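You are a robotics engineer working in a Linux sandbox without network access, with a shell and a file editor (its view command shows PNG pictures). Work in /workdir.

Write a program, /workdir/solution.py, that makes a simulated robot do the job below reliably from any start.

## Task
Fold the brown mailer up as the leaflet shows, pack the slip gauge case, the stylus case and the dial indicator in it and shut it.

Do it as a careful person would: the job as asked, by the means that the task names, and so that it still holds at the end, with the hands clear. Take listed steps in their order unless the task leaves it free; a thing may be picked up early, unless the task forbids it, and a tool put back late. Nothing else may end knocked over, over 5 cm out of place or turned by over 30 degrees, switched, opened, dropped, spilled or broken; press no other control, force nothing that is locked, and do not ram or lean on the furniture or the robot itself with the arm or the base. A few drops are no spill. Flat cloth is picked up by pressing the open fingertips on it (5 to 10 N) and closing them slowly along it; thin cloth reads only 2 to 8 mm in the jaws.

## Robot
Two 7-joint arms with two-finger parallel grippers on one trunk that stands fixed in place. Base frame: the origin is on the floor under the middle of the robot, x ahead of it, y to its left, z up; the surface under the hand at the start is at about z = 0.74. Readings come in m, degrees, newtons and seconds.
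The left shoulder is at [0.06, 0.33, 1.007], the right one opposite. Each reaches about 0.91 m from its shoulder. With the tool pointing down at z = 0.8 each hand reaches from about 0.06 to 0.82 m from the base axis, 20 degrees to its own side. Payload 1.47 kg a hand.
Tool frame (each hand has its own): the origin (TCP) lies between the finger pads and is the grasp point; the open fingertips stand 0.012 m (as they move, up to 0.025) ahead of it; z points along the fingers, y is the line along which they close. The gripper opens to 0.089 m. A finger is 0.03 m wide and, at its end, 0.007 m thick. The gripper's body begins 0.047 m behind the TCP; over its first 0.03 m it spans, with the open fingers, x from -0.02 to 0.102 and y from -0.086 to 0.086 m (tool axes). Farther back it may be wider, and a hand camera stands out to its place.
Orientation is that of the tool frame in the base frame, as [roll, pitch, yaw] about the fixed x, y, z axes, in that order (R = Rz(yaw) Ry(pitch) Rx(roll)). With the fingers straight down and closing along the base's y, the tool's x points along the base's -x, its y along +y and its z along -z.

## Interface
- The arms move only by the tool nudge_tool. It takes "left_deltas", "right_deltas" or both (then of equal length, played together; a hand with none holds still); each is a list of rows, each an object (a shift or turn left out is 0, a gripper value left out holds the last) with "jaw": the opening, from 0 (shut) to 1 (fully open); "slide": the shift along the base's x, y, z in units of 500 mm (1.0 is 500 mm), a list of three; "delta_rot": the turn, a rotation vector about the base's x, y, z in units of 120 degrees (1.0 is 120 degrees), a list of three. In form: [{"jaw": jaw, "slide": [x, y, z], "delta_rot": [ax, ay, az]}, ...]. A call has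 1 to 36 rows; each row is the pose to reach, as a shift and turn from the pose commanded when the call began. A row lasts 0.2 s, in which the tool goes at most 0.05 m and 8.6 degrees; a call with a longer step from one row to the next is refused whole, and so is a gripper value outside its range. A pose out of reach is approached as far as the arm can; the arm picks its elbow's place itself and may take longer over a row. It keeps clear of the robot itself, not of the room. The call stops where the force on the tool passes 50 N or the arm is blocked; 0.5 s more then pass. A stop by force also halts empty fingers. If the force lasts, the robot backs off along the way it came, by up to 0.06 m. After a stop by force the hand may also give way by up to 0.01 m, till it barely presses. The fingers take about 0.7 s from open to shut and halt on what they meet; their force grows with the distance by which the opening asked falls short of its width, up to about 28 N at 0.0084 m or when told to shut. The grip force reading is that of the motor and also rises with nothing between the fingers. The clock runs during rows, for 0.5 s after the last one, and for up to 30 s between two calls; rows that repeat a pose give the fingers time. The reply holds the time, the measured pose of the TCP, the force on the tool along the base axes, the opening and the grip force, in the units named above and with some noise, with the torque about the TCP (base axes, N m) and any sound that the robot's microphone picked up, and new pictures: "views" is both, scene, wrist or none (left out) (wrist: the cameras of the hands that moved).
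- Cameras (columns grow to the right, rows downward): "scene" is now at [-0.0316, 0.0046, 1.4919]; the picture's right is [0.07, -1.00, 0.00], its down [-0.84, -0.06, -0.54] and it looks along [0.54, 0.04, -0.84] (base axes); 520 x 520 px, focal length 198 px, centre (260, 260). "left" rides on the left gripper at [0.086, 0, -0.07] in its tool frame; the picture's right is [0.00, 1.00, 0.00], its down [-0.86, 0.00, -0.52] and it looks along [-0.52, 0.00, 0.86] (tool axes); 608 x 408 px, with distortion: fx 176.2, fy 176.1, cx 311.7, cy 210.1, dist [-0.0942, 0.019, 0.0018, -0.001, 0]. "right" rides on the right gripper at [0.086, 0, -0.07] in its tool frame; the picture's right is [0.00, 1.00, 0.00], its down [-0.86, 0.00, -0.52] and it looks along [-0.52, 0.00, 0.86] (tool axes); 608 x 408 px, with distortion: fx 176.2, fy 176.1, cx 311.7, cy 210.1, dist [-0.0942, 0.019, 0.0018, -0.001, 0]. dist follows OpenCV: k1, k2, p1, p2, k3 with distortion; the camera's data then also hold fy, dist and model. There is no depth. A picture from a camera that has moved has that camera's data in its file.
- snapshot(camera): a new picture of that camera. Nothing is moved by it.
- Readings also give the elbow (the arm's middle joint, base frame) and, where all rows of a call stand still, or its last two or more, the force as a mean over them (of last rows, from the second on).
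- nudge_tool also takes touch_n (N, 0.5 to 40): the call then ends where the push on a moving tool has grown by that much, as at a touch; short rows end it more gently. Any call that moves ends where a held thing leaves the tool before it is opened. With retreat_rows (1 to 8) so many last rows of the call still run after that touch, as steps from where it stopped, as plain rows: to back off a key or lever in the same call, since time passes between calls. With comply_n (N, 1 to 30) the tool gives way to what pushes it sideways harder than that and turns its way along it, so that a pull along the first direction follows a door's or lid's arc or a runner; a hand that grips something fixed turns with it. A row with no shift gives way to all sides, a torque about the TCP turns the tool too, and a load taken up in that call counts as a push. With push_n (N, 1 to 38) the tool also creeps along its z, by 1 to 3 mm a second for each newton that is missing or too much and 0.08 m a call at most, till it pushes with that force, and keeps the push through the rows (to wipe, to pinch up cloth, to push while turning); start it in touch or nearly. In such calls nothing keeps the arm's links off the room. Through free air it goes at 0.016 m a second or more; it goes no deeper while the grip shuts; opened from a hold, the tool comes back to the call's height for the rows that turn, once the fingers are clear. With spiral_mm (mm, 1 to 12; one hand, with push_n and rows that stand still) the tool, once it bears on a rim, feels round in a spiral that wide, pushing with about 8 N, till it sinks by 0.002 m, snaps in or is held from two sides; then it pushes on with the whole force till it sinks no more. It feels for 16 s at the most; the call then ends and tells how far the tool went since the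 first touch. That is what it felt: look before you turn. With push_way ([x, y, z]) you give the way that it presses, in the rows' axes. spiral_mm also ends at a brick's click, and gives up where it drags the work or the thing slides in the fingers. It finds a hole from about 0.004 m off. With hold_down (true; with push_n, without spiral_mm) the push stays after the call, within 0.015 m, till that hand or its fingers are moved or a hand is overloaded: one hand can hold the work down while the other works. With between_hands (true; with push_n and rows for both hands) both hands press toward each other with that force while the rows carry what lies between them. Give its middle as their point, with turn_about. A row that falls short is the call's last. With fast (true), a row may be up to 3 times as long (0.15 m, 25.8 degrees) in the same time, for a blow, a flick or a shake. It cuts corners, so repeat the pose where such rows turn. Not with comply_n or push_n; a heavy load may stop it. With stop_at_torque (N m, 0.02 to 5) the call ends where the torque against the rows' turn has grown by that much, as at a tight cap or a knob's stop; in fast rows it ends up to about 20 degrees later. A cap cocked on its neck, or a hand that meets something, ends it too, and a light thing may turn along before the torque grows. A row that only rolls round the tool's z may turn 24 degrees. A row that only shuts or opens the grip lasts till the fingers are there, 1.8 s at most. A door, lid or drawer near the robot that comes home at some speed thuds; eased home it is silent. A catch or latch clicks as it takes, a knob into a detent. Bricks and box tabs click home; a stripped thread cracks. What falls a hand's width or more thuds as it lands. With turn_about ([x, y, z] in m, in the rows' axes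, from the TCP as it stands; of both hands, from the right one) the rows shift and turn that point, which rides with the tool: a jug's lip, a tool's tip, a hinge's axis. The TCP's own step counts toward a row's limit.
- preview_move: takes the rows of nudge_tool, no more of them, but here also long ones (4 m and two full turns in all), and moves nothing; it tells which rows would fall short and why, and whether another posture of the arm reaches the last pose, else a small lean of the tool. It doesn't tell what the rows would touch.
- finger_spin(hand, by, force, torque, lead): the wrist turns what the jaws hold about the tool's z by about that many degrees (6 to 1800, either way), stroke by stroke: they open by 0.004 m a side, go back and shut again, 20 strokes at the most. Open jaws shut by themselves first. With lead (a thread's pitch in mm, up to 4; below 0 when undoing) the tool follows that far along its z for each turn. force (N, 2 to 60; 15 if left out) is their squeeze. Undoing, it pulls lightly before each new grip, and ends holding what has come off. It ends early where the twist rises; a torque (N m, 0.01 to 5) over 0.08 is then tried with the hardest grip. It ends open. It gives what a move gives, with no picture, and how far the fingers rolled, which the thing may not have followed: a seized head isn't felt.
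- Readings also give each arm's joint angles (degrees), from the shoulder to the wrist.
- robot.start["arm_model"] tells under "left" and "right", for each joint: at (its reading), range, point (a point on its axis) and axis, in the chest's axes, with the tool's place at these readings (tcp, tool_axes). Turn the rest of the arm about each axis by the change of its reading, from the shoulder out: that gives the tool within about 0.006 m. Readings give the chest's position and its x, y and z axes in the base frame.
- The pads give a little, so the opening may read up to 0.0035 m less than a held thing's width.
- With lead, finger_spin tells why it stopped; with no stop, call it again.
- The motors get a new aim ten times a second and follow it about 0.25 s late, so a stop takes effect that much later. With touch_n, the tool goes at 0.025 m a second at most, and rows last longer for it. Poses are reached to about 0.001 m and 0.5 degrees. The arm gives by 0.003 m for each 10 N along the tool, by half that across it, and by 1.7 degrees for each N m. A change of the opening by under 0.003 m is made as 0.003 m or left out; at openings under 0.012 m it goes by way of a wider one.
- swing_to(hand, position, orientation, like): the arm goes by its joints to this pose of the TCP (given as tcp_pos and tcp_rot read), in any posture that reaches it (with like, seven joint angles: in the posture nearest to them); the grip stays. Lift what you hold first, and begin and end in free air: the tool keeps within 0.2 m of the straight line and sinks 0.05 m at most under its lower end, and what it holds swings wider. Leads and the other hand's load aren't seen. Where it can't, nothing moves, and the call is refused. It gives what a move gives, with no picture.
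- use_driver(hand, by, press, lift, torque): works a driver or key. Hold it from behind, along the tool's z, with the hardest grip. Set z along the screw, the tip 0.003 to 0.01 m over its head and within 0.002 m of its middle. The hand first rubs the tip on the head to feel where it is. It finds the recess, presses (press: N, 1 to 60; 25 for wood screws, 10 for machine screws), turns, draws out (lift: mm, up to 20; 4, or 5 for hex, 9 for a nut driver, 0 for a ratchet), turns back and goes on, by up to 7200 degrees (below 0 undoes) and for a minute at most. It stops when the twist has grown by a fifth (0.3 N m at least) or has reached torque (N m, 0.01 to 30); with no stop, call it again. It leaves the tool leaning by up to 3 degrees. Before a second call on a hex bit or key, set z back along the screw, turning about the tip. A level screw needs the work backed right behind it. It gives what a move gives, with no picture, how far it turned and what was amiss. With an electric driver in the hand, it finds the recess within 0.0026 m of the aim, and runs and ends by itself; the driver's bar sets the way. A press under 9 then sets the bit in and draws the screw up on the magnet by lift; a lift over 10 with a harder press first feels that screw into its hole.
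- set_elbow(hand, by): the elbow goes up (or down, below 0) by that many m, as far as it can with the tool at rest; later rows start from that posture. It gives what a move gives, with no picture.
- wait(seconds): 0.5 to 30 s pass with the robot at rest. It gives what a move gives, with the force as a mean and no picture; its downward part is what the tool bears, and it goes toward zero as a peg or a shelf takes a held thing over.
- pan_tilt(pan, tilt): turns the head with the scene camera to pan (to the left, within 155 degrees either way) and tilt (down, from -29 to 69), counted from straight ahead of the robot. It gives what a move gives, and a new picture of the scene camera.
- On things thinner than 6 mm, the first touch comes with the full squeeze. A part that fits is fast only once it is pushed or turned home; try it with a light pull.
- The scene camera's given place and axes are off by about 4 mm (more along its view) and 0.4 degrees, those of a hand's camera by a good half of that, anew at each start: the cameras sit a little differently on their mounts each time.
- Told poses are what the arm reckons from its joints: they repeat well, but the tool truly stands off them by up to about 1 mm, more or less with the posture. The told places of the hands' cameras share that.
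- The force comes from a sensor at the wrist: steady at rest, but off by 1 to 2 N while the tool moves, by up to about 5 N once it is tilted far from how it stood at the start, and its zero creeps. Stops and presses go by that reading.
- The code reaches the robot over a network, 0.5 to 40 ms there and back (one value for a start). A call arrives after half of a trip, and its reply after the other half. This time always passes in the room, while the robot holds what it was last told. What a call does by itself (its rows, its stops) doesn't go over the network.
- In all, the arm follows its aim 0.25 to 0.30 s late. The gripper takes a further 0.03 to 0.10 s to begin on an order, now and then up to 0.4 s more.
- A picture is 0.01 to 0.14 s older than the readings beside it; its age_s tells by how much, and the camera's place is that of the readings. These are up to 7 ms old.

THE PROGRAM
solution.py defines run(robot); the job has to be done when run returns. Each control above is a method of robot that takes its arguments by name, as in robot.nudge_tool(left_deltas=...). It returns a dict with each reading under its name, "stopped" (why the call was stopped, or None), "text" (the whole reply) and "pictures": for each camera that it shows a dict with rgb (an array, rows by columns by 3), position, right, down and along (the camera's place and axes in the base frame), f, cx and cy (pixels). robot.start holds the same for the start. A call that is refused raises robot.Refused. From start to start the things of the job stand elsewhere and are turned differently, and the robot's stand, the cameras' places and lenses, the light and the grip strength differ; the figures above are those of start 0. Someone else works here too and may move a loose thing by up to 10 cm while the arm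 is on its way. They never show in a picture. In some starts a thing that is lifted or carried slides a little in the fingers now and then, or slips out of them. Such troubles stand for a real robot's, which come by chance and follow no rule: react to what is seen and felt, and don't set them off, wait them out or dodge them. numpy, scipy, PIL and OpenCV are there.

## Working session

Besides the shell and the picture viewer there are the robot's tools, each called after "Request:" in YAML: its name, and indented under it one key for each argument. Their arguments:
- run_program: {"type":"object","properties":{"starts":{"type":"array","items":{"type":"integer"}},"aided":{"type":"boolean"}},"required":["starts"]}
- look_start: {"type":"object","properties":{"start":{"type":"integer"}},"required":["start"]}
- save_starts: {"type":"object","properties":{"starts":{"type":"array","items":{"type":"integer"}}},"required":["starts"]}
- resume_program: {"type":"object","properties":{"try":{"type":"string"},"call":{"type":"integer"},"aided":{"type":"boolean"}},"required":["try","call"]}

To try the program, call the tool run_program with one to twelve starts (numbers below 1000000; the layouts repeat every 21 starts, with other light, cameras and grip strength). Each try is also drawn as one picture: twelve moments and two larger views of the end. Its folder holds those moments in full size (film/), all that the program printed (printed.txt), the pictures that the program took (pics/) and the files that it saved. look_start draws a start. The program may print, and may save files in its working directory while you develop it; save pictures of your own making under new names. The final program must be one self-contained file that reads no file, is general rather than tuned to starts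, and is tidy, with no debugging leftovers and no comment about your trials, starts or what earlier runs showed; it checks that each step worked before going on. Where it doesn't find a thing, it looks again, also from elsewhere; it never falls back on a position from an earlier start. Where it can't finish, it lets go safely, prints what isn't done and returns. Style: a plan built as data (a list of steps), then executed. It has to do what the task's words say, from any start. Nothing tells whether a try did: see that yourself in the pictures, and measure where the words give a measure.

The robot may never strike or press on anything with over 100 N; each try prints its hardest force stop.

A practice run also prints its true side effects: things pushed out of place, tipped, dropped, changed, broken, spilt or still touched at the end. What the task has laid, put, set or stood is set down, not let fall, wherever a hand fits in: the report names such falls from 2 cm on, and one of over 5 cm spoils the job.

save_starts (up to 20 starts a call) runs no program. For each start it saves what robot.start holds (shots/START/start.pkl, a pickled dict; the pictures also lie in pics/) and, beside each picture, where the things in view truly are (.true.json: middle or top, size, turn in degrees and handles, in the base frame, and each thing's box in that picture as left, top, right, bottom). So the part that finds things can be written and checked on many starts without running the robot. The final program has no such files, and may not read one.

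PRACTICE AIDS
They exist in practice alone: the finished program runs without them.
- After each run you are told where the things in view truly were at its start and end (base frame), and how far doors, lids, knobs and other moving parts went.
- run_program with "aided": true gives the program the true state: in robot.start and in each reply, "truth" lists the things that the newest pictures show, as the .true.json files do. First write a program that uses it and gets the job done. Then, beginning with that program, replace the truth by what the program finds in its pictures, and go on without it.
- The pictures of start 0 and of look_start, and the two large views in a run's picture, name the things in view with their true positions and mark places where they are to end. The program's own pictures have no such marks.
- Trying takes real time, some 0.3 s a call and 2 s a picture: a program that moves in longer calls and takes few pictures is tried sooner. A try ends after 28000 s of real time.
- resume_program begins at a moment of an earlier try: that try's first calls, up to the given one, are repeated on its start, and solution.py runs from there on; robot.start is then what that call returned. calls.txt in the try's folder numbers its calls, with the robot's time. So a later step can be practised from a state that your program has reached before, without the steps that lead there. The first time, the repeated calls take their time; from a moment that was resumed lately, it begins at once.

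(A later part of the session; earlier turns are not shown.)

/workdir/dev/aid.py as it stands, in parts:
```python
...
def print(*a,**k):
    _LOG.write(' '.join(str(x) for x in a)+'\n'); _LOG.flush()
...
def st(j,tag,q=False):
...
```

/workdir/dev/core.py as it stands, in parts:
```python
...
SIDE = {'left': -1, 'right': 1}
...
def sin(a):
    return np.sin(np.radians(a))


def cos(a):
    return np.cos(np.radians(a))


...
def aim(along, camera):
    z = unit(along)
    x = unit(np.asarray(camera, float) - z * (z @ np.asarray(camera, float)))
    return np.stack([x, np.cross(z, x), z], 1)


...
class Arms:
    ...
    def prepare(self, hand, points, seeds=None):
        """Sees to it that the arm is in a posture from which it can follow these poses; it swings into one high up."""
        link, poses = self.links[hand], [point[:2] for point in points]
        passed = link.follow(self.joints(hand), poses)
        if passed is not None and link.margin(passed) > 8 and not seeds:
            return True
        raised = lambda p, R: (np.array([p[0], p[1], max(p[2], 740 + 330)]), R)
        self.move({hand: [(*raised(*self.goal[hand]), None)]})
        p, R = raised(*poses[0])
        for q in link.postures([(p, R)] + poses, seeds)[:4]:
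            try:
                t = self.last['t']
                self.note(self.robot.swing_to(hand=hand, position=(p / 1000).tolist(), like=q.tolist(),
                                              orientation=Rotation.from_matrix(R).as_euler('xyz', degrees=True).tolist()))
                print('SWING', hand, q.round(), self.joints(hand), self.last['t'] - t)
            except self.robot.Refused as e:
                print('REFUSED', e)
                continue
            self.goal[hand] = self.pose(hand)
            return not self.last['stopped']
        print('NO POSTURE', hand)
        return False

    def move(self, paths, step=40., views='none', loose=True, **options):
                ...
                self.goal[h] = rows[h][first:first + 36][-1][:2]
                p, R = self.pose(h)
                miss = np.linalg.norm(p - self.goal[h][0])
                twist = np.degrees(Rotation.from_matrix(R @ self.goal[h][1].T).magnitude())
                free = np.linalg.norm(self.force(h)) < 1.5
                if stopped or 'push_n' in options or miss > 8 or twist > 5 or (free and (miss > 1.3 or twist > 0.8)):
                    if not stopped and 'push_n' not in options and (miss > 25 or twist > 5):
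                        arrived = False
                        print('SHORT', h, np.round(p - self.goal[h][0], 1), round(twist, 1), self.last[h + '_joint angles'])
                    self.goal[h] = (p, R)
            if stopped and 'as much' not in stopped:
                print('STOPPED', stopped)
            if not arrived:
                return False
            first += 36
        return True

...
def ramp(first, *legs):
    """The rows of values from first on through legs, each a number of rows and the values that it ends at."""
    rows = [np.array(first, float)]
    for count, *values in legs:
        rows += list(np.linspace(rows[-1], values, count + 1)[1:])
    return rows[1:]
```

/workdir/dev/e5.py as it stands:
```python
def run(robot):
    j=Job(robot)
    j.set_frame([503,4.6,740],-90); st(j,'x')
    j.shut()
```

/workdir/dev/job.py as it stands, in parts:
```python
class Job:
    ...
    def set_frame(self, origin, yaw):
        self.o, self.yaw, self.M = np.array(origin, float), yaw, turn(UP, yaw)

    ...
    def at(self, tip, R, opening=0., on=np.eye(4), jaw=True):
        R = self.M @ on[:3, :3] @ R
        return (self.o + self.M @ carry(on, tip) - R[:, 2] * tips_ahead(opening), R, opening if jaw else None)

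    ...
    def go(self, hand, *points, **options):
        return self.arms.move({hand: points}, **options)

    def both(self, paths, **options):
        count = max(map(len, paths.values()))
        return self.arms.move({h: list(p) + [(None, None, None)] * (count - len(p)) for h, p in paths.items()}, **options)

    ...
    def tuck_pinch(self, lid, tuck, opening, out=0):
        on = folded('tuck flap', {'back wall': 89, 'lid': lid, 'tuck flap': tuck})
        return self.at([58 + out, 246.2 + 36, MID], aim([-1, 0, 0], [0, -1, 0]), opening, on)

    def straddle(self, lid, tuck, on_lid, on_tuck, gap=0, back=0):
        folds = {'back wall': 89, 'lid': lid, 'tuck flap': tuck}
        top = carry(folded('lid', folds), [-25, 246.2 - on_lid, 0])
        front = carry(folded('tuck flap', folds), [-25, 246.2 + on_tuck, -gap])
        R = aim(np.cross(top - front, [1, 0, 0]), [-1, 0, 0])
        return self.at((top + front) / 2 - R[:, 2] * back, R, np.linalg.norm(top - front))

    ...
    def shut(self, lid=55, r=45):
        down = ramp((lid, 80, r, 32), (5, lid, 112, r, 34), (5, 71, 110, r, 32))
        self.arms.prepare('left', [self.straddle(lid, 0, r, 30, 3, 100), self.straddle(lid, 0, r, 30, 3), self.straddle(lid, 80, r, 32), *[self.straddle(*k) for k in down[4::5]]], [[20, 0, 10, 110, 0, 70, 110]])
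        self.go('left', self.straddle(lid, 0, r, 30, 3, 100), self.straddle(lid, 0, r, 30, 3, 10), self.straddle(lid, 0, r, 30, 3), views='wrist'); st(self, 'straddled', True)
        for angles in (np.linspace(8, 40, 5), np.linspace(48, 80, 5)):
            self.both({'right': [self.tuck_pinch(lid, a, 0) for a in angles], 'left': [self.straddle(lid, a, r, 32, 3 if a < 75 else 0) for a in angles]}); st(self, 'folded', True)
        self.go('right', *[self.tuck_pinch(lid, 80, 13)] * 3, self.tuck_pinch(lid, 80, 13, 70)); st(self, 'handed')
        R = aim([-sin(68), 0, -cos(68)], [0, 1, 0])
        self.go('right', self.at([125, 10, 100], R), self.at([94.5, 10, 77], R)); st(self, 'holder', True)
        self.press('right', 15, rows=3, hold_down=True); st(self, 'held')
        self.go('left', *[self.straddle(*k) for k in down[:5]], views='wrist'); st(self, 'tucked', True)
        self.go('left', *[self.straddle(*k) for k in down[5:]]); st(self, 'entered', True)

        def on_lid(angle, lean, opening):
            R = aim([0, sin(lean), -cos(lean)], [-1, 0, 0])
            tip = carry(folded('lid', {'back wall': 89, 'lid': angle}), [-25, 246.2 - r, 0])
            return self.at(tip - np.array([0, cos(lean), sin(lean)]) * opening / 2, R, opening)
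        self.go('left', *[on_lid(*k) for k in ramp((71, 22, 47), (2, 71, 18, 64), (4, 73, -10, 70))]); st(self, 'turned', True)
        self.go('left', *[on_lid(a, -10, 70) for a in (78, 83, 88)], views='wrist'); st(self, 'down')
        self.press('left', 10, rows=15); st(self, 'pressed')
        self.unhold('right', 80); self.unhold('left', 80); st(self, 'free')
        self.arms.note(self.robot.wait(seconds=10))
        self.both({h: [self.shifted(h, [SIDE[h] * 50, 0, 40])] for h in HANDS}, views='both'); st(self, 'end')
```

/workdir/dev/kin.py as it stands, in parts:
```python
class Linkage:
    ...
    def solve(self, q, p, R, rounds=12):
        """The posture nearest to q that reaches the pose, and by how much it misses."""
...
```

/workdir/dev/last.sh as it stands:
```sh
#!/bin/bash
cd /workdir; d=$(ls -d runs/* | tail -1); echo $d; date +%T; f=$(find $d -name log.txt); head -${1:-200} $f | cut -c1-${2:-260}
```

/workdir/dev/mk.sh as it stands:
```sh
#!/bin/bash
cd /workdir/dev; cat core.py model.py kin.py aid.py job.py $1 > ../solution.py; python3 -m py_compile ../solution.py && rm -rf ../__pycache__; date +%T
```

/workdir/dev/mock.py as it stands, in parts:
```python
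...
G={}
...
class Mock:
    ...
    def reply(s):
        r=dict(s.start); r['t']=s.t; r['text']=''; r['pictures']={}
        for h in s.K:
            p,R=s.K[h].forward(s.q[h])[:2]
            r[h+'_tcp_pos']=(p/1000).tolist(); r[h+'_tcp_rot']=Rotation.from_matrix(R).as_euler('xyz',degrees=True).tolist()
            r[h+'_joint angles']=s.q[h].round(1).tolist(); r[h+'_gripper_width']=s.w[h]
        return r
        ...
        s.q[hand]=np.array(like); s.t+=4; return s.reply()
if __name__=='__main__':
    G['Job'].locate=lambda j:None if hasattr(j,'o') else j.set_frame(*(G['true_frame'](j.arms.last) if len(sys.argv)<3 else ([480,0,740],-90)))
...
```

```bash
cd /workdir/dev; python3 - <<'EOF'
s=open('core.py').read()
s=s.replace("        p, R = raised(*poses[0])\n","        p, R = np.array([420, -220 * SIDE[hand], 740 + 330]), poses[0][1]\n").replace("        print('NO POSTURE', hand)\n        return False","        raise Exception('NO POSTURE ' + hand)")
s=s.replace("print('SHORT', h,","raise Exception('SHORT', h,")
open('core.py','w').write(s)
EOF
./mk.sh e5.py; cat > t4.py <<'EOF'
import sys; 
exec(open('mock.py').read().split("if __name__")[0])
G['Job'].locate=lambda j:None if hasattr(j,'o') else j.set_frame([501,4,740],-90)
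m=Mock(10); m.q={'left':np.array([-89,49,123,160,-109,59,-76.]),'right':np.array([-26,24,28,138,86,80,-33.])}; m.start=m.reply()
try: G['run'](m)
finally: print(open('log.txt').read())
EOF
python3 t4.py 2>&1 | grep -E "q\[|SHORT|LIMIT|SWING|Error|line|NO POS" | sed -E 's/F\([^)]*\)//g; s/B\(.*//' | cut -c1-170 | head -40
```

```text
11:07:19
  File "/workdir/dev/t4.py", line 5, in <module>
  File "<string>", line 638, in run
  File "<string>", line 614, in shut
  File "<string>", line 91, in prepare
Exception: NO POSTURE left
```

```bash
cd /workdir/dev; cat > t5.py <<'EOF'
import sys
exec(open('mock.py').read().split("if __name__")[0])
G['Job'].locate=lambda j:None if hasattr(j,'o') else j.set_frame([501,4,740],-90)
m=Mock(10); j=G['Job'](m); L=j.arms.links['left']
np.set_printoptions(precision=0,suppress=True,linewidth=200)
lid=55;r=45
for name,k in (('back100',(lid,0,r,30,3,100)),('back30',(lid,0,r,30,3,30)),('flat',(lid,0,r,30,3)),('80',(lid,80,r,32)),('112',(lid,112,r,34)),('in',(71,110,r,32))):
    p,R,w=j.straddle(*k)
    for sw in (0,40):
        q,miss=L.solve(np.array([20-.8*sw,25,sw,105,0,65,110.]),p,R,60); print(name,p,R[:,2]*100,round(w),q,round(miss,3))
EOF
python3 t5.py
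```

```text
back100 [547.  29. 967.] [-62.  -0. -78.] 75 [ 16.  61.  27.  30.  -2. 124. 128.] 0.199
back100 [547.  29. 967.] [-62.  -0. -78.] 75 [ 27.  79.  26.  -3.  -5. 141. 128.] 0.104
back30 [504.  29. 912.] [-62.  -0. -78.] 75 [ 23.  49.   6.  57.  13. 109. 119.] 0.0
back30 [504.  29. 912.] [-62.  -0. -78.] 75 [  8.  53.  36.  57.  -5. 108. 129.] 0.001
flat [485.  29. 888.] [-62.  -0. -78.] 75 [ 23.  44.   7.  68.  13. 102. 118.] 0.0
flat [485.  29. 888.] [-62.  -0. -78.] 75 [  5.  49.  36.  68.  -4. 101. 129.] 0.0
80 [475.  29. 874.] [  -7.   -0. -100.] 61 [ 30.  16.   5. 112.   1.  55. 125.] 0.0
80 [475.  29. 874.] [  -7.   -0. -100.] 61 [  1.  20.  38. 111. -12.  56. 134.] 0.0
112 [477.  29. 871.] [ 16.   0. -99.] 48 [ 34.  11.   4. 123. -10.  40. 134.] 0.0
112 [477.  29. 871.] [ 16.   0. -99.] 48 [  2.  14.  37. 122. -21.  42. 142.] 0.0
in [463.  29. 846.] [ 38.   0. -93.] 48 [ 39.   9.  -1. 134. -35.  24. 160.] 0.0
in [463.  29. 846.] [ 38.   0. -93.] 48 [  8.  10.  31. 133. -44.  27. 166.] 0.0
```

```bash
cd /workdir/dev; python3 - <<'EOF'
s=open('job.py').read()
s=s.replace("        return self.at((top + front) / 2 - R[:, 2] * back, R, np.linalg.norm(top - front))","        return self.at((top + front) / 2 + np.array([0, -0.3, 1]) * back, R, np.linalg.norm(top - front))")
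s=s.replace("self.straddle(lid, 0, r, 30, 3, 100)","self.straddle(lid, 0, r, 30, 3, 70)")
open('job.py','w').write(s)
EOF
./mk.sh e5.py; python3 t4.py 2>&1 | grep -E "q\[|SHORT|LIMIT|SWING|Error|line|NO POS" | sed -E 's/F\([^)]*\)//g; s/B\(.*//' | cut -c1-170 | head -40
```

```text
11:07:45
SWING left [ 11.  12.   1.  86.   8. 119. 103.] [ 10.7  12.4   1.   85.9   8.  119.2 103.3] 4.0
straddled t8 L(-25.1,-26.5,134.8)  w75 q[23,45,7,67,13,102,118] R(67.9,-67.4,158.0)  w89 q[-26,24,28,138,86,80,-33] 
folded t9 L(-25.1,-31.8,125.3)  w75 q[27,28,5,92,9,78,118] R(58.0,-70.1,134.3)  w0 q[-26,28,27,137,85,78,-76] 
folded t11 L(-25.1,-27.7,113.6)  w61 q[31,16,4,111,1,55,124] R(58.0,-60.1,111.8)  w0 q[-26,34,27,134,84,77,-118] 
holder t14 L(-25.1,-27.7,113.6)  w61 q[31,16,4,111,1,55,124] R(94.5,10.0,77.0)  w0 q[-18,29,21,124,74,62,-58] 
tucked t17 L(-25.1,-20.5,107.9)  w48 q[35,11,2,122,-9,40,134] R(94.5,10.0,77.0)  w0 q[-18,29,21,124,74,62,-58] 
entered t18 L(-25.1,-29.3,84.4)  w48 q[42,9,-3,134,-34,24,159] R(94.5,10.0,77.0)  w0 q[-18,29,21,124,74,62,-58] 
turned t20 L(-25.1,-42.5,97.1)  w70 q[30,20,5,109,5,59,122] R(94.5,10.0,77.0)  w0 q[-18,29,21,124,74,62,-58] 
```

Request:
resume_program:
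  try: "033_start10"
  call: 157
  aided: true

```text
start 10: the program ran to its end; ended at 333 s after 17 calls; force stops 0; side effects: gauge mailer flap is still touched; picture: runs/035_start10/film.png
truly, at the start (base frame, m): brown mailer middle [0.538, 0.05, 0.741], turned -105.0 degrees; slip gauge case middle [0.395, -0.307, 0.749], turned 161.0 degrees; brown mailer inside top [0.542, 0.049, 0.743], turned -105.0 degrees; stylus case middle [0.561, -0.338, 0.748], turned 43.0 degrees; dial indicator middle [0.404, 0.35, 0.748], turned 21.0 degrees; brown mailer right inner wall middle [0.485, -0.145, 0.741], turned to 0.0 degrees (shut 90.0, open 0.0); brown mailer right wall top middle [0.494, -0.111, 0.741], turned to 0.0 degrees (shut 90.0, open 0.0); brown mailer front wall middle [0.447, 0.075, 0.741], turned to 0.0 degrees (shut 90.0, open 0.0); brown mailer left front ear middle [0.48, 0.193, 0.741], turned to -0.0 degrees (shut 90.0, open 0.0); brown mailer right outer wall middle [0.504, -0.076, 0.741], turned to 0.0 degrees (shut 90.0, open 0.0); brown mailer right front ear middle [0.416, -0.044, 0.741], turned to -0.0 degrees (shut 90.0, open 0.0); brown mailer left outer wall middle [0.572, 0.177, 0.741], turned to 0.0 degrees (shut 90.0, open 0.0); brown mailer left wall top middle [0.581, 0.211, 0.741], turned to 0.0 degrees (shut 90.0, open 0.0); brown mailer right back ear middle [0.595, -0.092, 0.741], turned to 0.0 degrees (shut 90.0, open 0.0); brown mailer left inner wall middle [0.59, 0.246, 0.741], turned to 0.0 degrees (shut 90.0, open 0.0); brown mailer back wall middle [0.629, 0.026, 0.741], turned to -0.0 degrees (shut 90.0, open 0.0)
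truly, at the end (base frame, m): brown mailer middle [0.589, -0.096, 0.778], turned -75.0 degrees; slip gauge case middle [0.359, -0.29, 0.749], turned 176.0 degrees; stylus case middle [0.405, -0.331, 0.748], turned 43.0 degrees; dial indicator middle [0.404, 0.35, 0.748], turned 21.0 degrees; brown mailer tuck flap middle [0.502, -0.075, 0.888], turned to 19.1 degrees (shut 90.0, open 0.0); brown mailer right lid wing middle [0.598, -0.152, 0.874], turned to 88.5 degrees (shut 90.0, open 0.0); brown mailer right wall top middle [0.605, -0.159, 0.873], turned to 92.1 degrees (shut 90.0, open 0.0); brown mailer right outer wall middle [0.609, -0.173, 0.844], turned to 89.6 degrees (shut 90.0, open 0.0); brown mailer front wall middle [0.526, -0.101, 0.807], turned to 90.2 degrees (shut 90.0, open 0.0); brown mailer lid middle [0.584, -0.063, 0.862], turned to 63.4 degrees (shut 90.0, open 0.0); brown mailer left lid wing middle [0.555, 0.006, 0.81], turned to 88.5 degrees (shut 90.0, open 0.0); brown mailer left wall top middle [0.558, 0.012, 0.804], turned to 92.8 degrees (shut 90.0, open 0.0); brown mailer back wall middle [0.644, -0.068, 0.809], turned to 91.2 degrees (shut 90.0, open 0.0); brown mailer left outer wall middle [0.561, 0.004, 0.772], turned to 89.6 degrees (shut 90.0, open 0.0)
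truly, parts that move: brown mailer right inner wall turns from 90 (shut) to 0 (open) degrees: 0 at the start, 0 to 87.3 on the way, 87.3 at the end; brown mailer right wall top turns from 90 (shut) to 0 (open) degrees: 0 at the start, 0 to 92.2 on the way, 92.1 at the end; brown mailer front wall turns from 90 (shut) to 0 (open) degrees: 0 at the start, 0 to 90.5 on the way, 90.2 at the end; brown mailer left front ear turns from 90 (shut) to 0 (open) degrees: -0 at the start, -0 to -0 on the way, -0 at the end; brown mailer right outer wall turns from 90 (shut) to 0 (open) degrees: 0 at the start, 0 to 89.6 on the way, 89.6 at the end; brown mailer right front ear turns from 90 (shut) to 0 (open) degrees: -0 at the start, -0 to -0 on the way, -0 at the end; brown mailer left outer wall turns from 90 (shut) to 0 (open) degrees: 0 at the start, 0 to 89.6 on the way, 89.6 at the end; brown mailer left wall top turns from 90 (shut) to 0 (open) degrees: 0 at the start, 0 to 92.9 on the way, 92.8 at the end
```

```bash
cd /workdir; dev/last.sh 200 260 | sed -E 's/ (liw|low|lwt|riw|row|rwt|lfe|lbe|rfe|rbe)=(8[4-9]|9[0-5])//g'
```

```text
runs/035_start10
11:10:15
x t292 L(-158.4,-36.7,186.0) F(0.2,-0.1,-0.2) w16 R(55.6,-66.9,158.0) F(1.2,-0.8,3.1) w3 B(-0,1,2) y-89 t0 bw=91 fw=90 llw=88 lid=54 rlw=88 
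SWING left [ 11.  12.   1.  86.   8. 119. 103.] [ 10.5  12.3   1.4  85.9   7.8 119.1 103.3] 5.0
straddled t301 L(-25.2,-26.3,134.3) F(-0.1,1.0,0.2) w75 q[23,45,6,67,14,102,118] R(56.1,-66.8,157.6) F(1.5,-0.5,1.7) w3 q[-28,24,30,138,86,79,-33] B(1,2,2) y-89 t0 bw=91 fw=90 llw=88 lid=54 rlw=88 
folded t302 L(-25.4,-31.3,127.6) F(0.8,2.3,3.1) w76 q[27,28,5,93,10,78,118] R(58.1,-71.0,133.2) F(0.5,-2.2,0.2) w3 q[-27,29,29,137,84,78,-75] B(2,13,5) y-88 t3 bw~119 fw=90 llw=88 lid=54 rlw=88 tf=34 
folded t304 L(-24.5,-27.5,115.5) F(0.9,1.5,3.3) w63 q[32,16,3,112,2,55,124] R(58.1,-59.6,110.8) F(0.3,-1.2,0.0) w3 q[-26,35,28,133,82,76,-117] B(4,9,5) y-88 t2 bw~118 fw=90 llw=88 lid=54 rlw=88 tf=77 
handed t306 L(-24.9,-28.4,114.1) F(0.3,0.1,1.7) w62 R(128.2,-59.7,111.9) F(-0.4,0.1,0.4) w14 B(57,22,5) y-87 t3 bw~121 fw=90 llw=88 lid=58 rlw=88 tf=52 
holder t308 L(-25.1,-28.5,113.7) F(-0.1,0.3,0.0) w62 q[32,16,4,111,2,56,124] R(94.8,10.9,77.8) F(1.9,-1.0,3.0) w8 q[-19,29,22,125,75,61,-58] B(7,87,1) y-77 t0 bw~129 fw=90 llw=89 lid=82 rlw=89 tf=8 
held t309 L(-25.3,-28.4,113.8) F(-0.2,0.3,0.1) w62 R(94.4,10.1,68.9) F(1.3,-0.6,2.7) w8 B(7,87,1) y-77 t0 bw~130 fw=90 llw=89 lid=86 rlw=89 tf=4 
tucked t310 L(-25.0,-21.0,108.0) F(0.2,-0.1,0.1) w48 q[35,11,2,122,-8,40,134] R(94.6,10.4,61.1) F(3.3,-1.9,12.5) w10 q[-19,32,22,124,75,60,-61] B(6,88,1) y-77 t0 bw=91 fw=90 llw=89 lid=88 rlw=89 tf=8 
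entered t312 L(-24.8,-29.8,84.7) F(-0.1,0.0,0.1) w48 q[42,9,-3,134,-34,23,158] R(94.5,10.6,60.8) F(3.2,-2.5,14.1) w10 q[-19,32,22,124,75,61,-62] B(6,88,1) y-77 t0 bw=91 fw=90 llw=89 lid=88 rlw=89 tf=9 
turned t314 L(-25.1,-43.0,96.5) F(-0.4,0.2,0.3) w70 q[30,20,5,109,5,60,122] R(94.5,10.6,60.9) F(3.2,-2.8,14.5) w10 q[-19,32,22,124,75,61,-62] B(6,88,1) y-77 t0 bw=91 fw=90 llw=89 lid=88 rlw=89 tf=9 
down t315 L(-25.3,-47.5,78.1) F(-0.1,0.2,0.3) w70 R(94.4,10.6,60.9) F(3.2,-2.5,14.3) w10 B(6,88,1) y-77 t0 bw=91 fw=90 llw=89 lid=88 rlw=89 tf=9 
pressed t319 L(-24.7,-44.0,60.1) F(0.1,2.1,5.2) w73 R(94.4,10.7,60.7) F(3.2,-2.6,14.1) w10 B(6,88,2) y-77 t0 bw=91 fw=90 llw=89 lid=88 rlw=89 tf=9 
free t322 L(-25.7,-47.0,134.9) F(-0.2,0.1,0.3) w71 R(95.2,9.9,134.6) F(1.5,0.1,0.9) w3 B(33,91,34) y-75 t19 bw~146 fw=90 llw=89 lid=81 rlw=89 tf=3 
end t333 L(-75.3,-47.0,174.5) F(-0.5,0.5,0.2) w70 R(144.0,9.3,173.8) F(0.7,-0.1,-0.4) w3 B(101,86,38) y-75 t21 bw=91 fw=90 llw=88 lid=63 rlw=88 tf=19 
```

```bash
cd /workdir/dev; python3 - <<'EOF'
s=open('job.py').read()
a=s.index("        for angles in (np.linspace(8, 40, 5)")
b=s.index("        R = aim([-sin(68), 0, -cos(68)], [0, 1, 0])")
s=s[:a]+'''        for angles in ([*np.linspace(8, 88, 11), 88, 88, 88], np.linspace(80, 40, 6)):
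            self.both({'right': [self.tuck_pinch(lid, a, 0) for a in angles], 'left': [self.straddle(lid + 2, a, r, 32, 4) for a in angles]}); st(self, 'folded', True)
        self.go('right', *[self.tuck_pinch(lid + 1, 40, 24)] * 3); st(self, 'opened')
        self.go('right', self.tuck_pinch(lid + 1, 40, 24, 70)); st(self, 'handed')
'''+s[b:]
s=s.replace("down = ramp((lid, 80, r, 32), (5, lid, 112, r, 34), (5, 71, 110, r, 32))","down = ramp((lid + 2, 40, r, 32), (10, lid + 1, 113, r, 34), (5, 70, 110, r, 32))")
s=s.replace("down[:5]]","down[:10]]").replace("down[5:]]","down[10:]]")
s=s.replace("self.go('right', self.at([125, 10, 100], R), self.at([94.5, 10, 77], R))","self.go('right', self.at([130, 10, 100], R), self.at([115, 10, 84], R), self.at([94.5, 10, 77], R))")
open('job.py','w').write(s)
EOF
sed -i 's/\[503,4.6,740\]/[504.5,4.2,740]/' e5.py; ./mk.sh e5.py; python3 t4.py 2>&1 | grep -E "SHORT|LIMIT|Error|line|NO POS"
```

```text
11:10:55
```

Request:
resume_program:
  try: "033_start10"
  call: 157
  aided: true

```text
start 10: the program ran to its end; ended at 336 s after 18 calls; force stops 0; side effects: none; picture: runs/036_start10/film.png
truly, at the start (base frame, m): brown mailer middle [0.538, 0.05, 0.741], turned -105.0 degrees; slip gauge case middle [0.395, -0.307, 0.749], turned 161.0 degrees; brown mailer inside top [0.542, 0.049, 0.743], turned -105.0 degrees; stylus case middle [0.561, -0.338, 0.748], turned 43.0 degrees; dial indicator middle [0.404, 0.35, 0.748], turned 21.0 degrees; brown mailer right inner wall middle [0.485, -0.145, 0.741], turned to 0.0 degrees (shut 90.0, open 0.0); brown mailer right wall top middle [0.494, -0.111, 0.741], turned to 0.0 degrees (shut 90.0, open 0.0); brown mailer front wall middle [0.447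, 0.075, 0.741], turned to 0.0 degrees (shut 90.0, open 0.0); brown mailer left front ear middle [0.48, 0.193, 0.741], turned to -0.0 degrees (shut 90.0, open 0.0); brown mailer right outer wall middle [0.504, -0.076, 0.741], turned to 0.0 degrees (shut 90.0, open 0.0); brown mailer right front ear middle [0.416, -0.044, 0.741], turned to -0.0 degrees (shut 90.0, open 0.0); brown mailer left outer wall middle [0.572, 0.177, 0.741], turned to 0.0 degrees (shut 90.0, open 0.0); brown mailer left wall top middle [0.581, 0.211, 0.741], turned to 0.0 degrees (shut 90.0, open 0.0); brown mailer right back ear middle [0.595, -0.092, 0.741], turned to 0.0 degrees (shut 90.0, open 0.0); brown mailer left inner wall middle [0.59, 0.246, 0.741], turned to 0.0 degrees (shut 90.0, open 0.0); brown mailer back wall middle [0.629, 0.026, 0.741], turned to -0.0 degrees (shut 90.0, open 0.0)
truly, at the end (base frame, m): brown mailer middle [0.501, 0.003, 0.741], turned -90.0 degrees; slip gauge case middle [0.359, -0.29, 0.749], turned 176.0 degrees; stylus case middle [0.405, -0.331, 0.748], turned 43.0 degrees; dial indicator middle [0.404, 0.35, 0.748], turned 21.0 degrees; brown mailer tuck flap middle [0.422, 0.003, 0.84], turned to 42.3 degrees (shut 90.0, open 0.0); brown mailer left lid wing middle [0.495, 0.09, 0.806], turned to 88.6 degrees (shut 90.0, open 0.0); brown mailer left wall top middle [0.5, 0.098, 0.806], turned to 92.8 degrees (shut 90.0, open 0.0); brown mailer right wall top middle [0.501, -0.092, 0.806], turned to 92.4 degrees (shut 90.0, open 0.0); brown mailer lid middle [0.505, 0.003, 0.828], turned to 67.3 degrees (shut 90.0, open 0.0); brown mailer right lid wing middle [0.496, -0.085, 0.806], turned to 88.5 degrees (shut 90.0, open 0.0); brown mailer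 right outer wall middle [0.501, -0.096, 0.774], turned to 89.6 degrees (shut 90.0, open 0.0); brown mailer left outer wall middle [0.5, 0.101, 0.774], turned to 89.6 degrees (shut 90.0, open 0.0); brown mailer front wall middle [0.44, 0.003, 0.774], turned to 90.4 degrees (shut 90.0, open 0.0); brown mailer back wall middle [0.562, 0.003, 0.774], turned to 91.2 degrees (shut 90.0, open 0.0)
truly, parts that move: brown mailer right inner wall turns from 90 (shut) to 0 (open) degrees: 0 at the start, 0 to 87.2 on the way, 87.1 at the end; brown mailer right wall top turns from 90 (shut) to 0 (open) degrees: 0 at the start, 0 to 92.4 on the way, 92.4 at the end; brown mailer front wall turns from 90 (shut) to 0 (open) degrees: 0 at the start, 0 to 90.4 on the way, 90.4 at the end; brown mailer left front ear turns from 90 (shut) to 0 (open) degrees: -0 at the start, -0 to -0 on the way, -0 at the end; brown mailer right outer wall turns from 90 (shut) to 0 (open) degrees: 0 at the start, 0 to 90.4 on the way, 89.6 at the end; brown mailer right front ear turns from 90 (shut) to 0 (open) degrees: -0 at the start, -0 to -0 on the way, -0 at the end; brown mailer left outer wall turns from 90 (shut) to 0 (open) degrees: 0 at the start, 0 to 89.6 on the way, 89.6 at the end; brown mailer left wall top turns from 90 (shut) to 0 (open) degrees: 0 at the start, 0 to 92.9 on the way, 92.8 at the end
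```

```bash
cd /workdir; dev/last.sh 200 260 | sed -E 's/ (liw|low|lwt|riw|row|rwt|lfe|lbe|rfe|rbe)=(8[4-9]|9[0-5])//g'
```

```text
runs/036_start10
11:12:52
x t292 L(-158.8,-38.2,186.0) F(0.2,-0.1,-0.2) w16 R(55.2,-68.4,158.0) F(1.2,-0.8,3.1) w3 B(-1,-0,2) y-89 t0 bw=91 fw=90 llw=88 lid=54 rlw=88 
SWING left [ 11.  12.   1.  86.   8. 119. 103.] [  9.7  12.4   2.4  85.8   7.7 119.3 103.6] 5.100000000000023
straddled t301 L(-25.1,-26.5,134.5) F(-0.2,0.7,0.3) w75 q[23,45,7,66,13,102,118] R(55.7,-68.2,157.7) F(1.1,-0.3,1.8) w3 q[-28,24,30,138,86,79,-33] B(-1,1,2) y-89 t0 bw=91 fw=90 llw=88 lid=54 rlw=88 
folded t305 L(-24.7,-27.5,112.7) F(1.2,1.9,2.9) w62 q[32,15,4,114,-0,51,126] R(58.1,-56.1,107.5) F(0.1,-1.6,0.0) w3 q[-26,36,28,132,82,76,-125] B(4,5,4) y-89 t1 bw~117 fw=90 llw=88 lid=53 rlw=88 tf=86 
folded t307 L(-25.9,-32.8,124.7) F(-1.1,2.0,2.9) w76 q[27,26,5,95,9,76,119] R(58.0,-70.4,134.4) F(1.6,-1.4,0.4) w3 q[-27,29,28,137,84,78,-76] B(2,3,1) y-89 t0 bw~116 fw=90 llw=88 lid=53 rlw=88 tf=40 
opened t308 L(-25.5,-33.6,124.5) F(-0.9,1.3,2.9) w76 R(58.9,-70.8,131.8) F(1.1,-0.0,0.1) w24 B(2,3,1) y-89 t0 bw~117 fw=90 llw=88 lid=53 rlw=88 tf=40 
handed t309 L(-25.3,-33.8,124.4) F(-1.0,1.1,2.8) w76 R(128.9,-71.3,131.4) F(1.2,-0.1,0.0) w24 B(2,2,1) y-89 t0 bw~116 fw=90 llw=88 lid=53 rlw=88 tf=40 
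holder t311 L(-25.3,-33.5,124.2) F(-0.1,0.9,2.7) w76 q[27,26,5,95,9,76,119] R(95.5,10.6,76.5) F(0.9,-0.3,0.1) w0 q[-19,30,23,124,73,61,-57] B(2,2,1) y-89 t0 bw~116 fw=90 llw=88 lid=53 rlw=88 tf=40 
held t312 L(-25.3,-33.8,124.3) F(-0.1,0.9,2.5) w76 R(94.6,10.3,71.4) F(3.2,-4.8,15.4) w0 B(2,2,1) y-89 t0 bw~116 fw=90 llw=88 lid=53 rlw=89 tf=40 
tucked t314 L(-25.9,-22.4,107.2) F(-2.8,-4.2,3.4) w48 q[35,11,2,123,-10,39,134] R(94.8,12.6,71.4) F(2.0,-0.6,13.8) w0 q[-20,31,23,123,74,61,-59] B(2,7,1) y-90 t0 bw~117 fw=90 llw=88 lid=58 rlw=88 tf=95 
entered t316 L(-25.5,-30.1,86.8) F(-0.6,-2.7,2.2) w48 q[41,9,-2,133,-31,25,155] R(94.8,12.7,71.4) F(1.9,-0.4,13.8) w0 q[-20,31,23,123,74,61,-59] B(2,8,1) y-90 t0 bw~123 fw=90 llw=89 lid=70 rlw=89 tf=92 
turned t318 L(-25.7,-41.4,98.3) F(-1.1,1.3,2.5) w70 q[30,20,5,109,4,59,122] R(94.7,12.7,71.4) F(2.0,-0.6,14.0) w0 q[-19,31,23,123,74,61,-59] B(2,8,1) y-90 t0 bw~124 fw=90 llw=89 lid=71 rlw=89 tf=50 
down t319 L(-25.8,-45.6,79.5) F(-0.8,2.0,3.4) w70 R(94.7,12.7,71.4) F(2.0,-0.6,13.9) w0 B(2,8,1) y-90 t0 bw~131 fw=90 llw=89 lid=85 rlw=89 tf=50 
pressed t323 L(-25.6,-41.3,73.9) F(-1.6,5.0,9.3) w72 R(94.7,12.6,71.4) F(2.0,-0.4,13.9) w0 B(2,7,1) y-90 t0 bw~131 fw=90 llw=89 lid=87 rlw=89 tf=43 
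free t325 L(-25.1,-46.9,146.6) F(0.2,0.5,0.0) w70 R(95.2,10.4,143.8) F(0.9,-0.2,0.0) w0 B(1,-4,1) y-90 t0 bw~123 fw=90 llw=89 lid=67 rlw=88 tf=42 
end t336 L(-75.6,-47.0,187.0) F(-0.4,0.3,0.1) w70 R(145.1,9.9,184.1) F(0.8,-0.2,0.1) w0 B(1,-4,1) y-90 t0 bw=91 fw=90 llw=89 lid=67 rlw=88 tf=42 
```

```bash
cd /workdir/dev; python3 - <<'EOF'
s=open('job.py').read()
s=s.replace("down = ramp((lid + 2, 40, r, 32), (10, lid + 1, 113, r, 34), (5, 70, 110, r, 32))","down = ramp((lid + 2, 40, r, 32), (10, lid, 130, r + 5, 42), (5, 69, 126, r + 5, 40))")
s=s.replace("ramp((71, 22, 47), (2, 71, 18, 64), (4, 73, -10, 70))","ramp((70, 25, 44), (2, 70, 18, 64), (4, 73, -10, 70))").replace("[-25, 246.2 - r, 0])","[-25, 246.2 - r - 3, 0])")
open('job.py','w').write(s)
EOF
./mk.sh e5.py; python3 t4.py 2>&1 | grep -E "SHORT|LIMIT|Error|line|NO POS|entered|tucked"| cut -c1-120
```

```text
11:13:23
tucked t20 L(-25.1,-12.9,101.7) F(0.0,0.0,0.0) w42 q[40,9,-2,129,-24,29,148] R(94.5,9.9,76.9) F(0.0,0.0,0.0) w0 q[-19,30
LIMIT left [ 55.  10. -18. 135. -51.  19. 175.]
entered t21 L(-25.1,-20.8,83.1) F(0.0,0.0,0.0) w44 q[56,10,-18,135,-51,19,175] R(94.5,9.9,76.9) F(0.0,0.0,0.0) w0 q[-19,
```

Request:
resume_program:
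  try: "033_start10"
  call: 157
  aided: true

```text
start 10: the program ran to its end; ended at 337 s after 18 calls; force stops 0; side effects: none; picture: runs/037_start10/film.png
truly, at the start (base frame, m): brown mailer middle [0.538, 0.05, 0.741], turned -105.0 degrees; slip gauge case middle [0.395, -0.307, 0.749], turned 161.0 degrees; brown mailer inside top [0.542, 0.049, 0.743], turned -105.0 degrees; stylus case middle [0.561, -0.338, 0.748], turned 43.0 degrees; dial indicator middle [0.404, 0.35, 0.748], turned 21.0 degrees; brown mailer right inner wall middle [0.485, -0.145, 0.741], turned to 0.0 degrees (shut 90.0, open 0.0); brown mailer right wall top middle [0.494, -0.111, 0.741], turned to 0.0 degrees (shut 90.0, open 0.0); brown mailer front wall middle [0.447, 0.075, 0.741], turned to 0.0 degrees (shut 90.0, open 0.0); brown mailer left front ear middle [0.48, 0.193, 0.741], turned to -0.0 degrees (shut 90.0, open 0.0); brown mailer right outer wall middle [0.504, -0.076, 0.741], turned to 0.0 degrees (shut 90.0, open 0.0); brown mailer right front ear middle [0.416, -0.044, 0.741], turned to -0.0 degrees (shut 90.0, open 0.0); brown mailer left outer wall middle [0.572, 0.177, 0.741], turned to 0.0 degrees (shut 90.0, open 0.0); brown mailer left wall top middle [0.581, 0.211, 0.741], turned to 0.0 degrees (shut 90.0, open 0.0); brown mailer right back ear middle [0.595, -0.092, 0.741], turned to 0.0 degrees (shut 90.0, open 0.0); brown mailer left inner wall middle [0.59, 0.246, 0.741], turned to 0.0 degrees (shut 90.0, open 0.0); brown mailer back wall middle [0.629, 0.026, 0.741], turned to -0.0 degrees (shut 90.0, open 0.0)
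truly, at the end (base frame, m): slip gauge case middle [0.359, -0.29, 0.749], turned 176.0 degrees; stylus case middle [0.405, -0.331, 0.748], turned 43.0 degrees; dial indicator middle [0.404, 0.35, 0.748], turned 21.0 degrees; brown mailer left wall top middle [0.506, 0.097, 0.806], turned to 92.6 degrees (shut 90.0, open 0.0); brown mailer right wall top middle [0.503, -0.093, 0.806], turned to 93.3 degrees (shut 90.0, open 0.0); brown mailer lid middle [0.504, 0.002, 0.804], turned to 91.0 degrees (shut 90.0, open 0.0); brown mailer left lid wing middle [0.506, 0.089, 0.78], turned to 89.1 degrees (shut 90.0, open 0.0); brown mailer left inner wall middle [0.505, 0.093, 0.774], turned to 86.8 degrees (shut 90.0, open 0.0); brown mailer left outer wall middle [0.506, 0.101, 0.774], turned to 89.6 degrees (shut 90.0, open 0.0); brown mailer right lid wing middle [0.503, -0.086, 0.78], turned to 88.0 degrees (shut 90.0, open 0.0); brown mailer right outer wall middle [0.503, -0.096, 0.774], turned to 89.6 degrees (shut 90.0, open 0.0); brown mailer right inner wall middle [0.503, -0.09, 0.774], turned to 87.0 degrees (shut 90.0, open 0.0); brown mailer front wall middle [0.442, 0.003, 0.774], turned to 89.2 degrees (shut 90.0, open 0.0); brown mailer tuck flap middle [0.445, 0.003, 0.773], turned to 88.6 degrees (shut 90.0, open 0.0); brown mailer back wall middle [0.565, 0.001, 0.774], turned to 91.2 degrees (shut 90.0, open 0.0)
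truly, parts that move: brown mailer right inner wall turns from 90 (shut) to 0 (open) degrees: 0 at the start, 0 to 87.2 on the way, 87 at the end; brown mailer right wall top turns from 90 (shut) to 0 (open) degrees: 0 at the start, 0 to 93.3 on the way, 93.3 at the end; brown mailer front wall turns from 90 (shut) to 0 (open) degrees: 0 at the start, 0 to 90.3 on the way, 89.2 at the end; brown mailer left front ear turns from 90 (shut) to 0 (open) degrees: -0 at the start, -0 to 89.5 on the way, 89.5 at the end; brown mailer right outer wall turns from 90 (shut) to 0 (open) degrees: 0 at the start, 0 to 90 on the way, 89.6 at the end; brown mailer right front ear turns from 90 (shut) to 0 (open) degrees: -0 at the start, -0 to -0 on the way, -0 at the end; brown mailer left outer wall turns from 90 (shut) to 0 (open) degrees: 0 at the start, 0 to 89.6 on the way, 89.6 at the end; brown mailer left wall top turns from 90 (shut) to 0 (open) degrees: 0 at the start, 0 to 92.9 on the way, 92.6 at the end
```

```bash
cd /workdir; dev/last.sh 200 260 | sed -E 's/ (liw|low|lwt|riw|row|rwt|lfe|lbe|rfe|rbe)=(8[4-9]|9[0-5])//g' | tail -n +9
```

```text
handed t309 L(-25.6,-33.4,124.5) F(-1.4,1.3,2.8) w76 R(128.8,-71.5,131.3) F(1.2,0.1,-0.1) w24 B(2,3,1) y-89 t0 bw~117 fw=90 llw=88 lid=53 rlw=88 tf=40 
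holder t310 L(-25.6,-33.2,124.3) F(-0.2,1.0,2.4) w76 q[28,27,4,94,8,77,118] R(94.8,10.1,76.0) F(1.0,-0.3,-0.1) w0 q[-19,30,23,124,74,61,-57] B(2,3,1) y-89 t0 bw~117 fw=90 llw=88 lid=53 rlw=88 tf=40 
held t312 L(-25.6,-33.5,124.4) F(-0.4,1.2,2.2) w76 R(93.9,9.6,71.2) F(3.0,-6.2,17.7) w0 B(2,3,1) y-89 t0 bw~117 fw=90 llw=88 lid=53 rlw=89 tf=40 
tucked t314 L(-25.7,-15.2,102.3) F(-1.5,-3.6,2.1) w43 q[40,9,-2,129,-24,29,147] R(94.1,12.2,71.8) F(1.3,-0.5,14.0) w0 q[-20,31,23,123,74,61,-59] B(2,10,1) y-91 t0 bw~118 fw=90 llw=88 lid=59 rlw=88 tf=112 
entered t316 L(-25.0,-21.5,84.5) F(-0.8,-1.7,2.8) w44 q[54,10,-16,135,-52,19,176] R(94.1,12.2,71.7) F(1.5,-0.2,14.1) w0 q[-20,31,23,123,74,61,-59] B(2,10,1) y-91 t0 bw~123 fw=90 llw=89 lid=69 rlw=88 tf=110 
turned t318 L(-24.9,-39.1,98.5) F(-0.5,1.4,3.2) w70 q[36,20,-2,108,7,60,120] R(94.1,12.2,71.7) F(1.4,-0.6,14.3) w0 q[-20,31,23,123,74,61,-59] B(2,10,1) y-91 t0 bw~124 fw=89 llw=89 lid=71 rlw=88 tf=102 
down t319 L(-25.1,-43.1,79.3) F(-0.2,1.3,3.2) w70 R(94.1,12.2,71.7) F(1.4,-0.6,14.4) w0 B(2,10,1) y-91 t0 bw~131 fw=89 llw=89 lid=85 rlw=88 tf=94 
pressed t323 L(-24.9,-39.0,68.0) F(-1.3,4.3,8.9) w72 R(94.1,12.2,71.7) F(1.4,-0.4,14.2) w0 B(2,10,1) y-91 t0 bw~133 fw=89 llw=89 lid=91 rlw=88 tf=89 
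free t325 L(-25.5,-43.4,140.7) F(-0.4,0.3,0.0) w70 R(95.5,10.6,144.9) F(1.0,-0.1,-0.1) w0 B(2,-1,1) y-91 t0 bw~134 fw=89 llw=89 lid=91 rlw=88 tf=89 
end t337 L(-75.6,-43.1,180.8) F(-0.5,-0.1,0.3) w70 R(145.2,10.0,184.8) F(0.8,-0.0,0.0) w0  bw=91 fw=89 llw=89 lid=91 rlw=88 tf=89 
```

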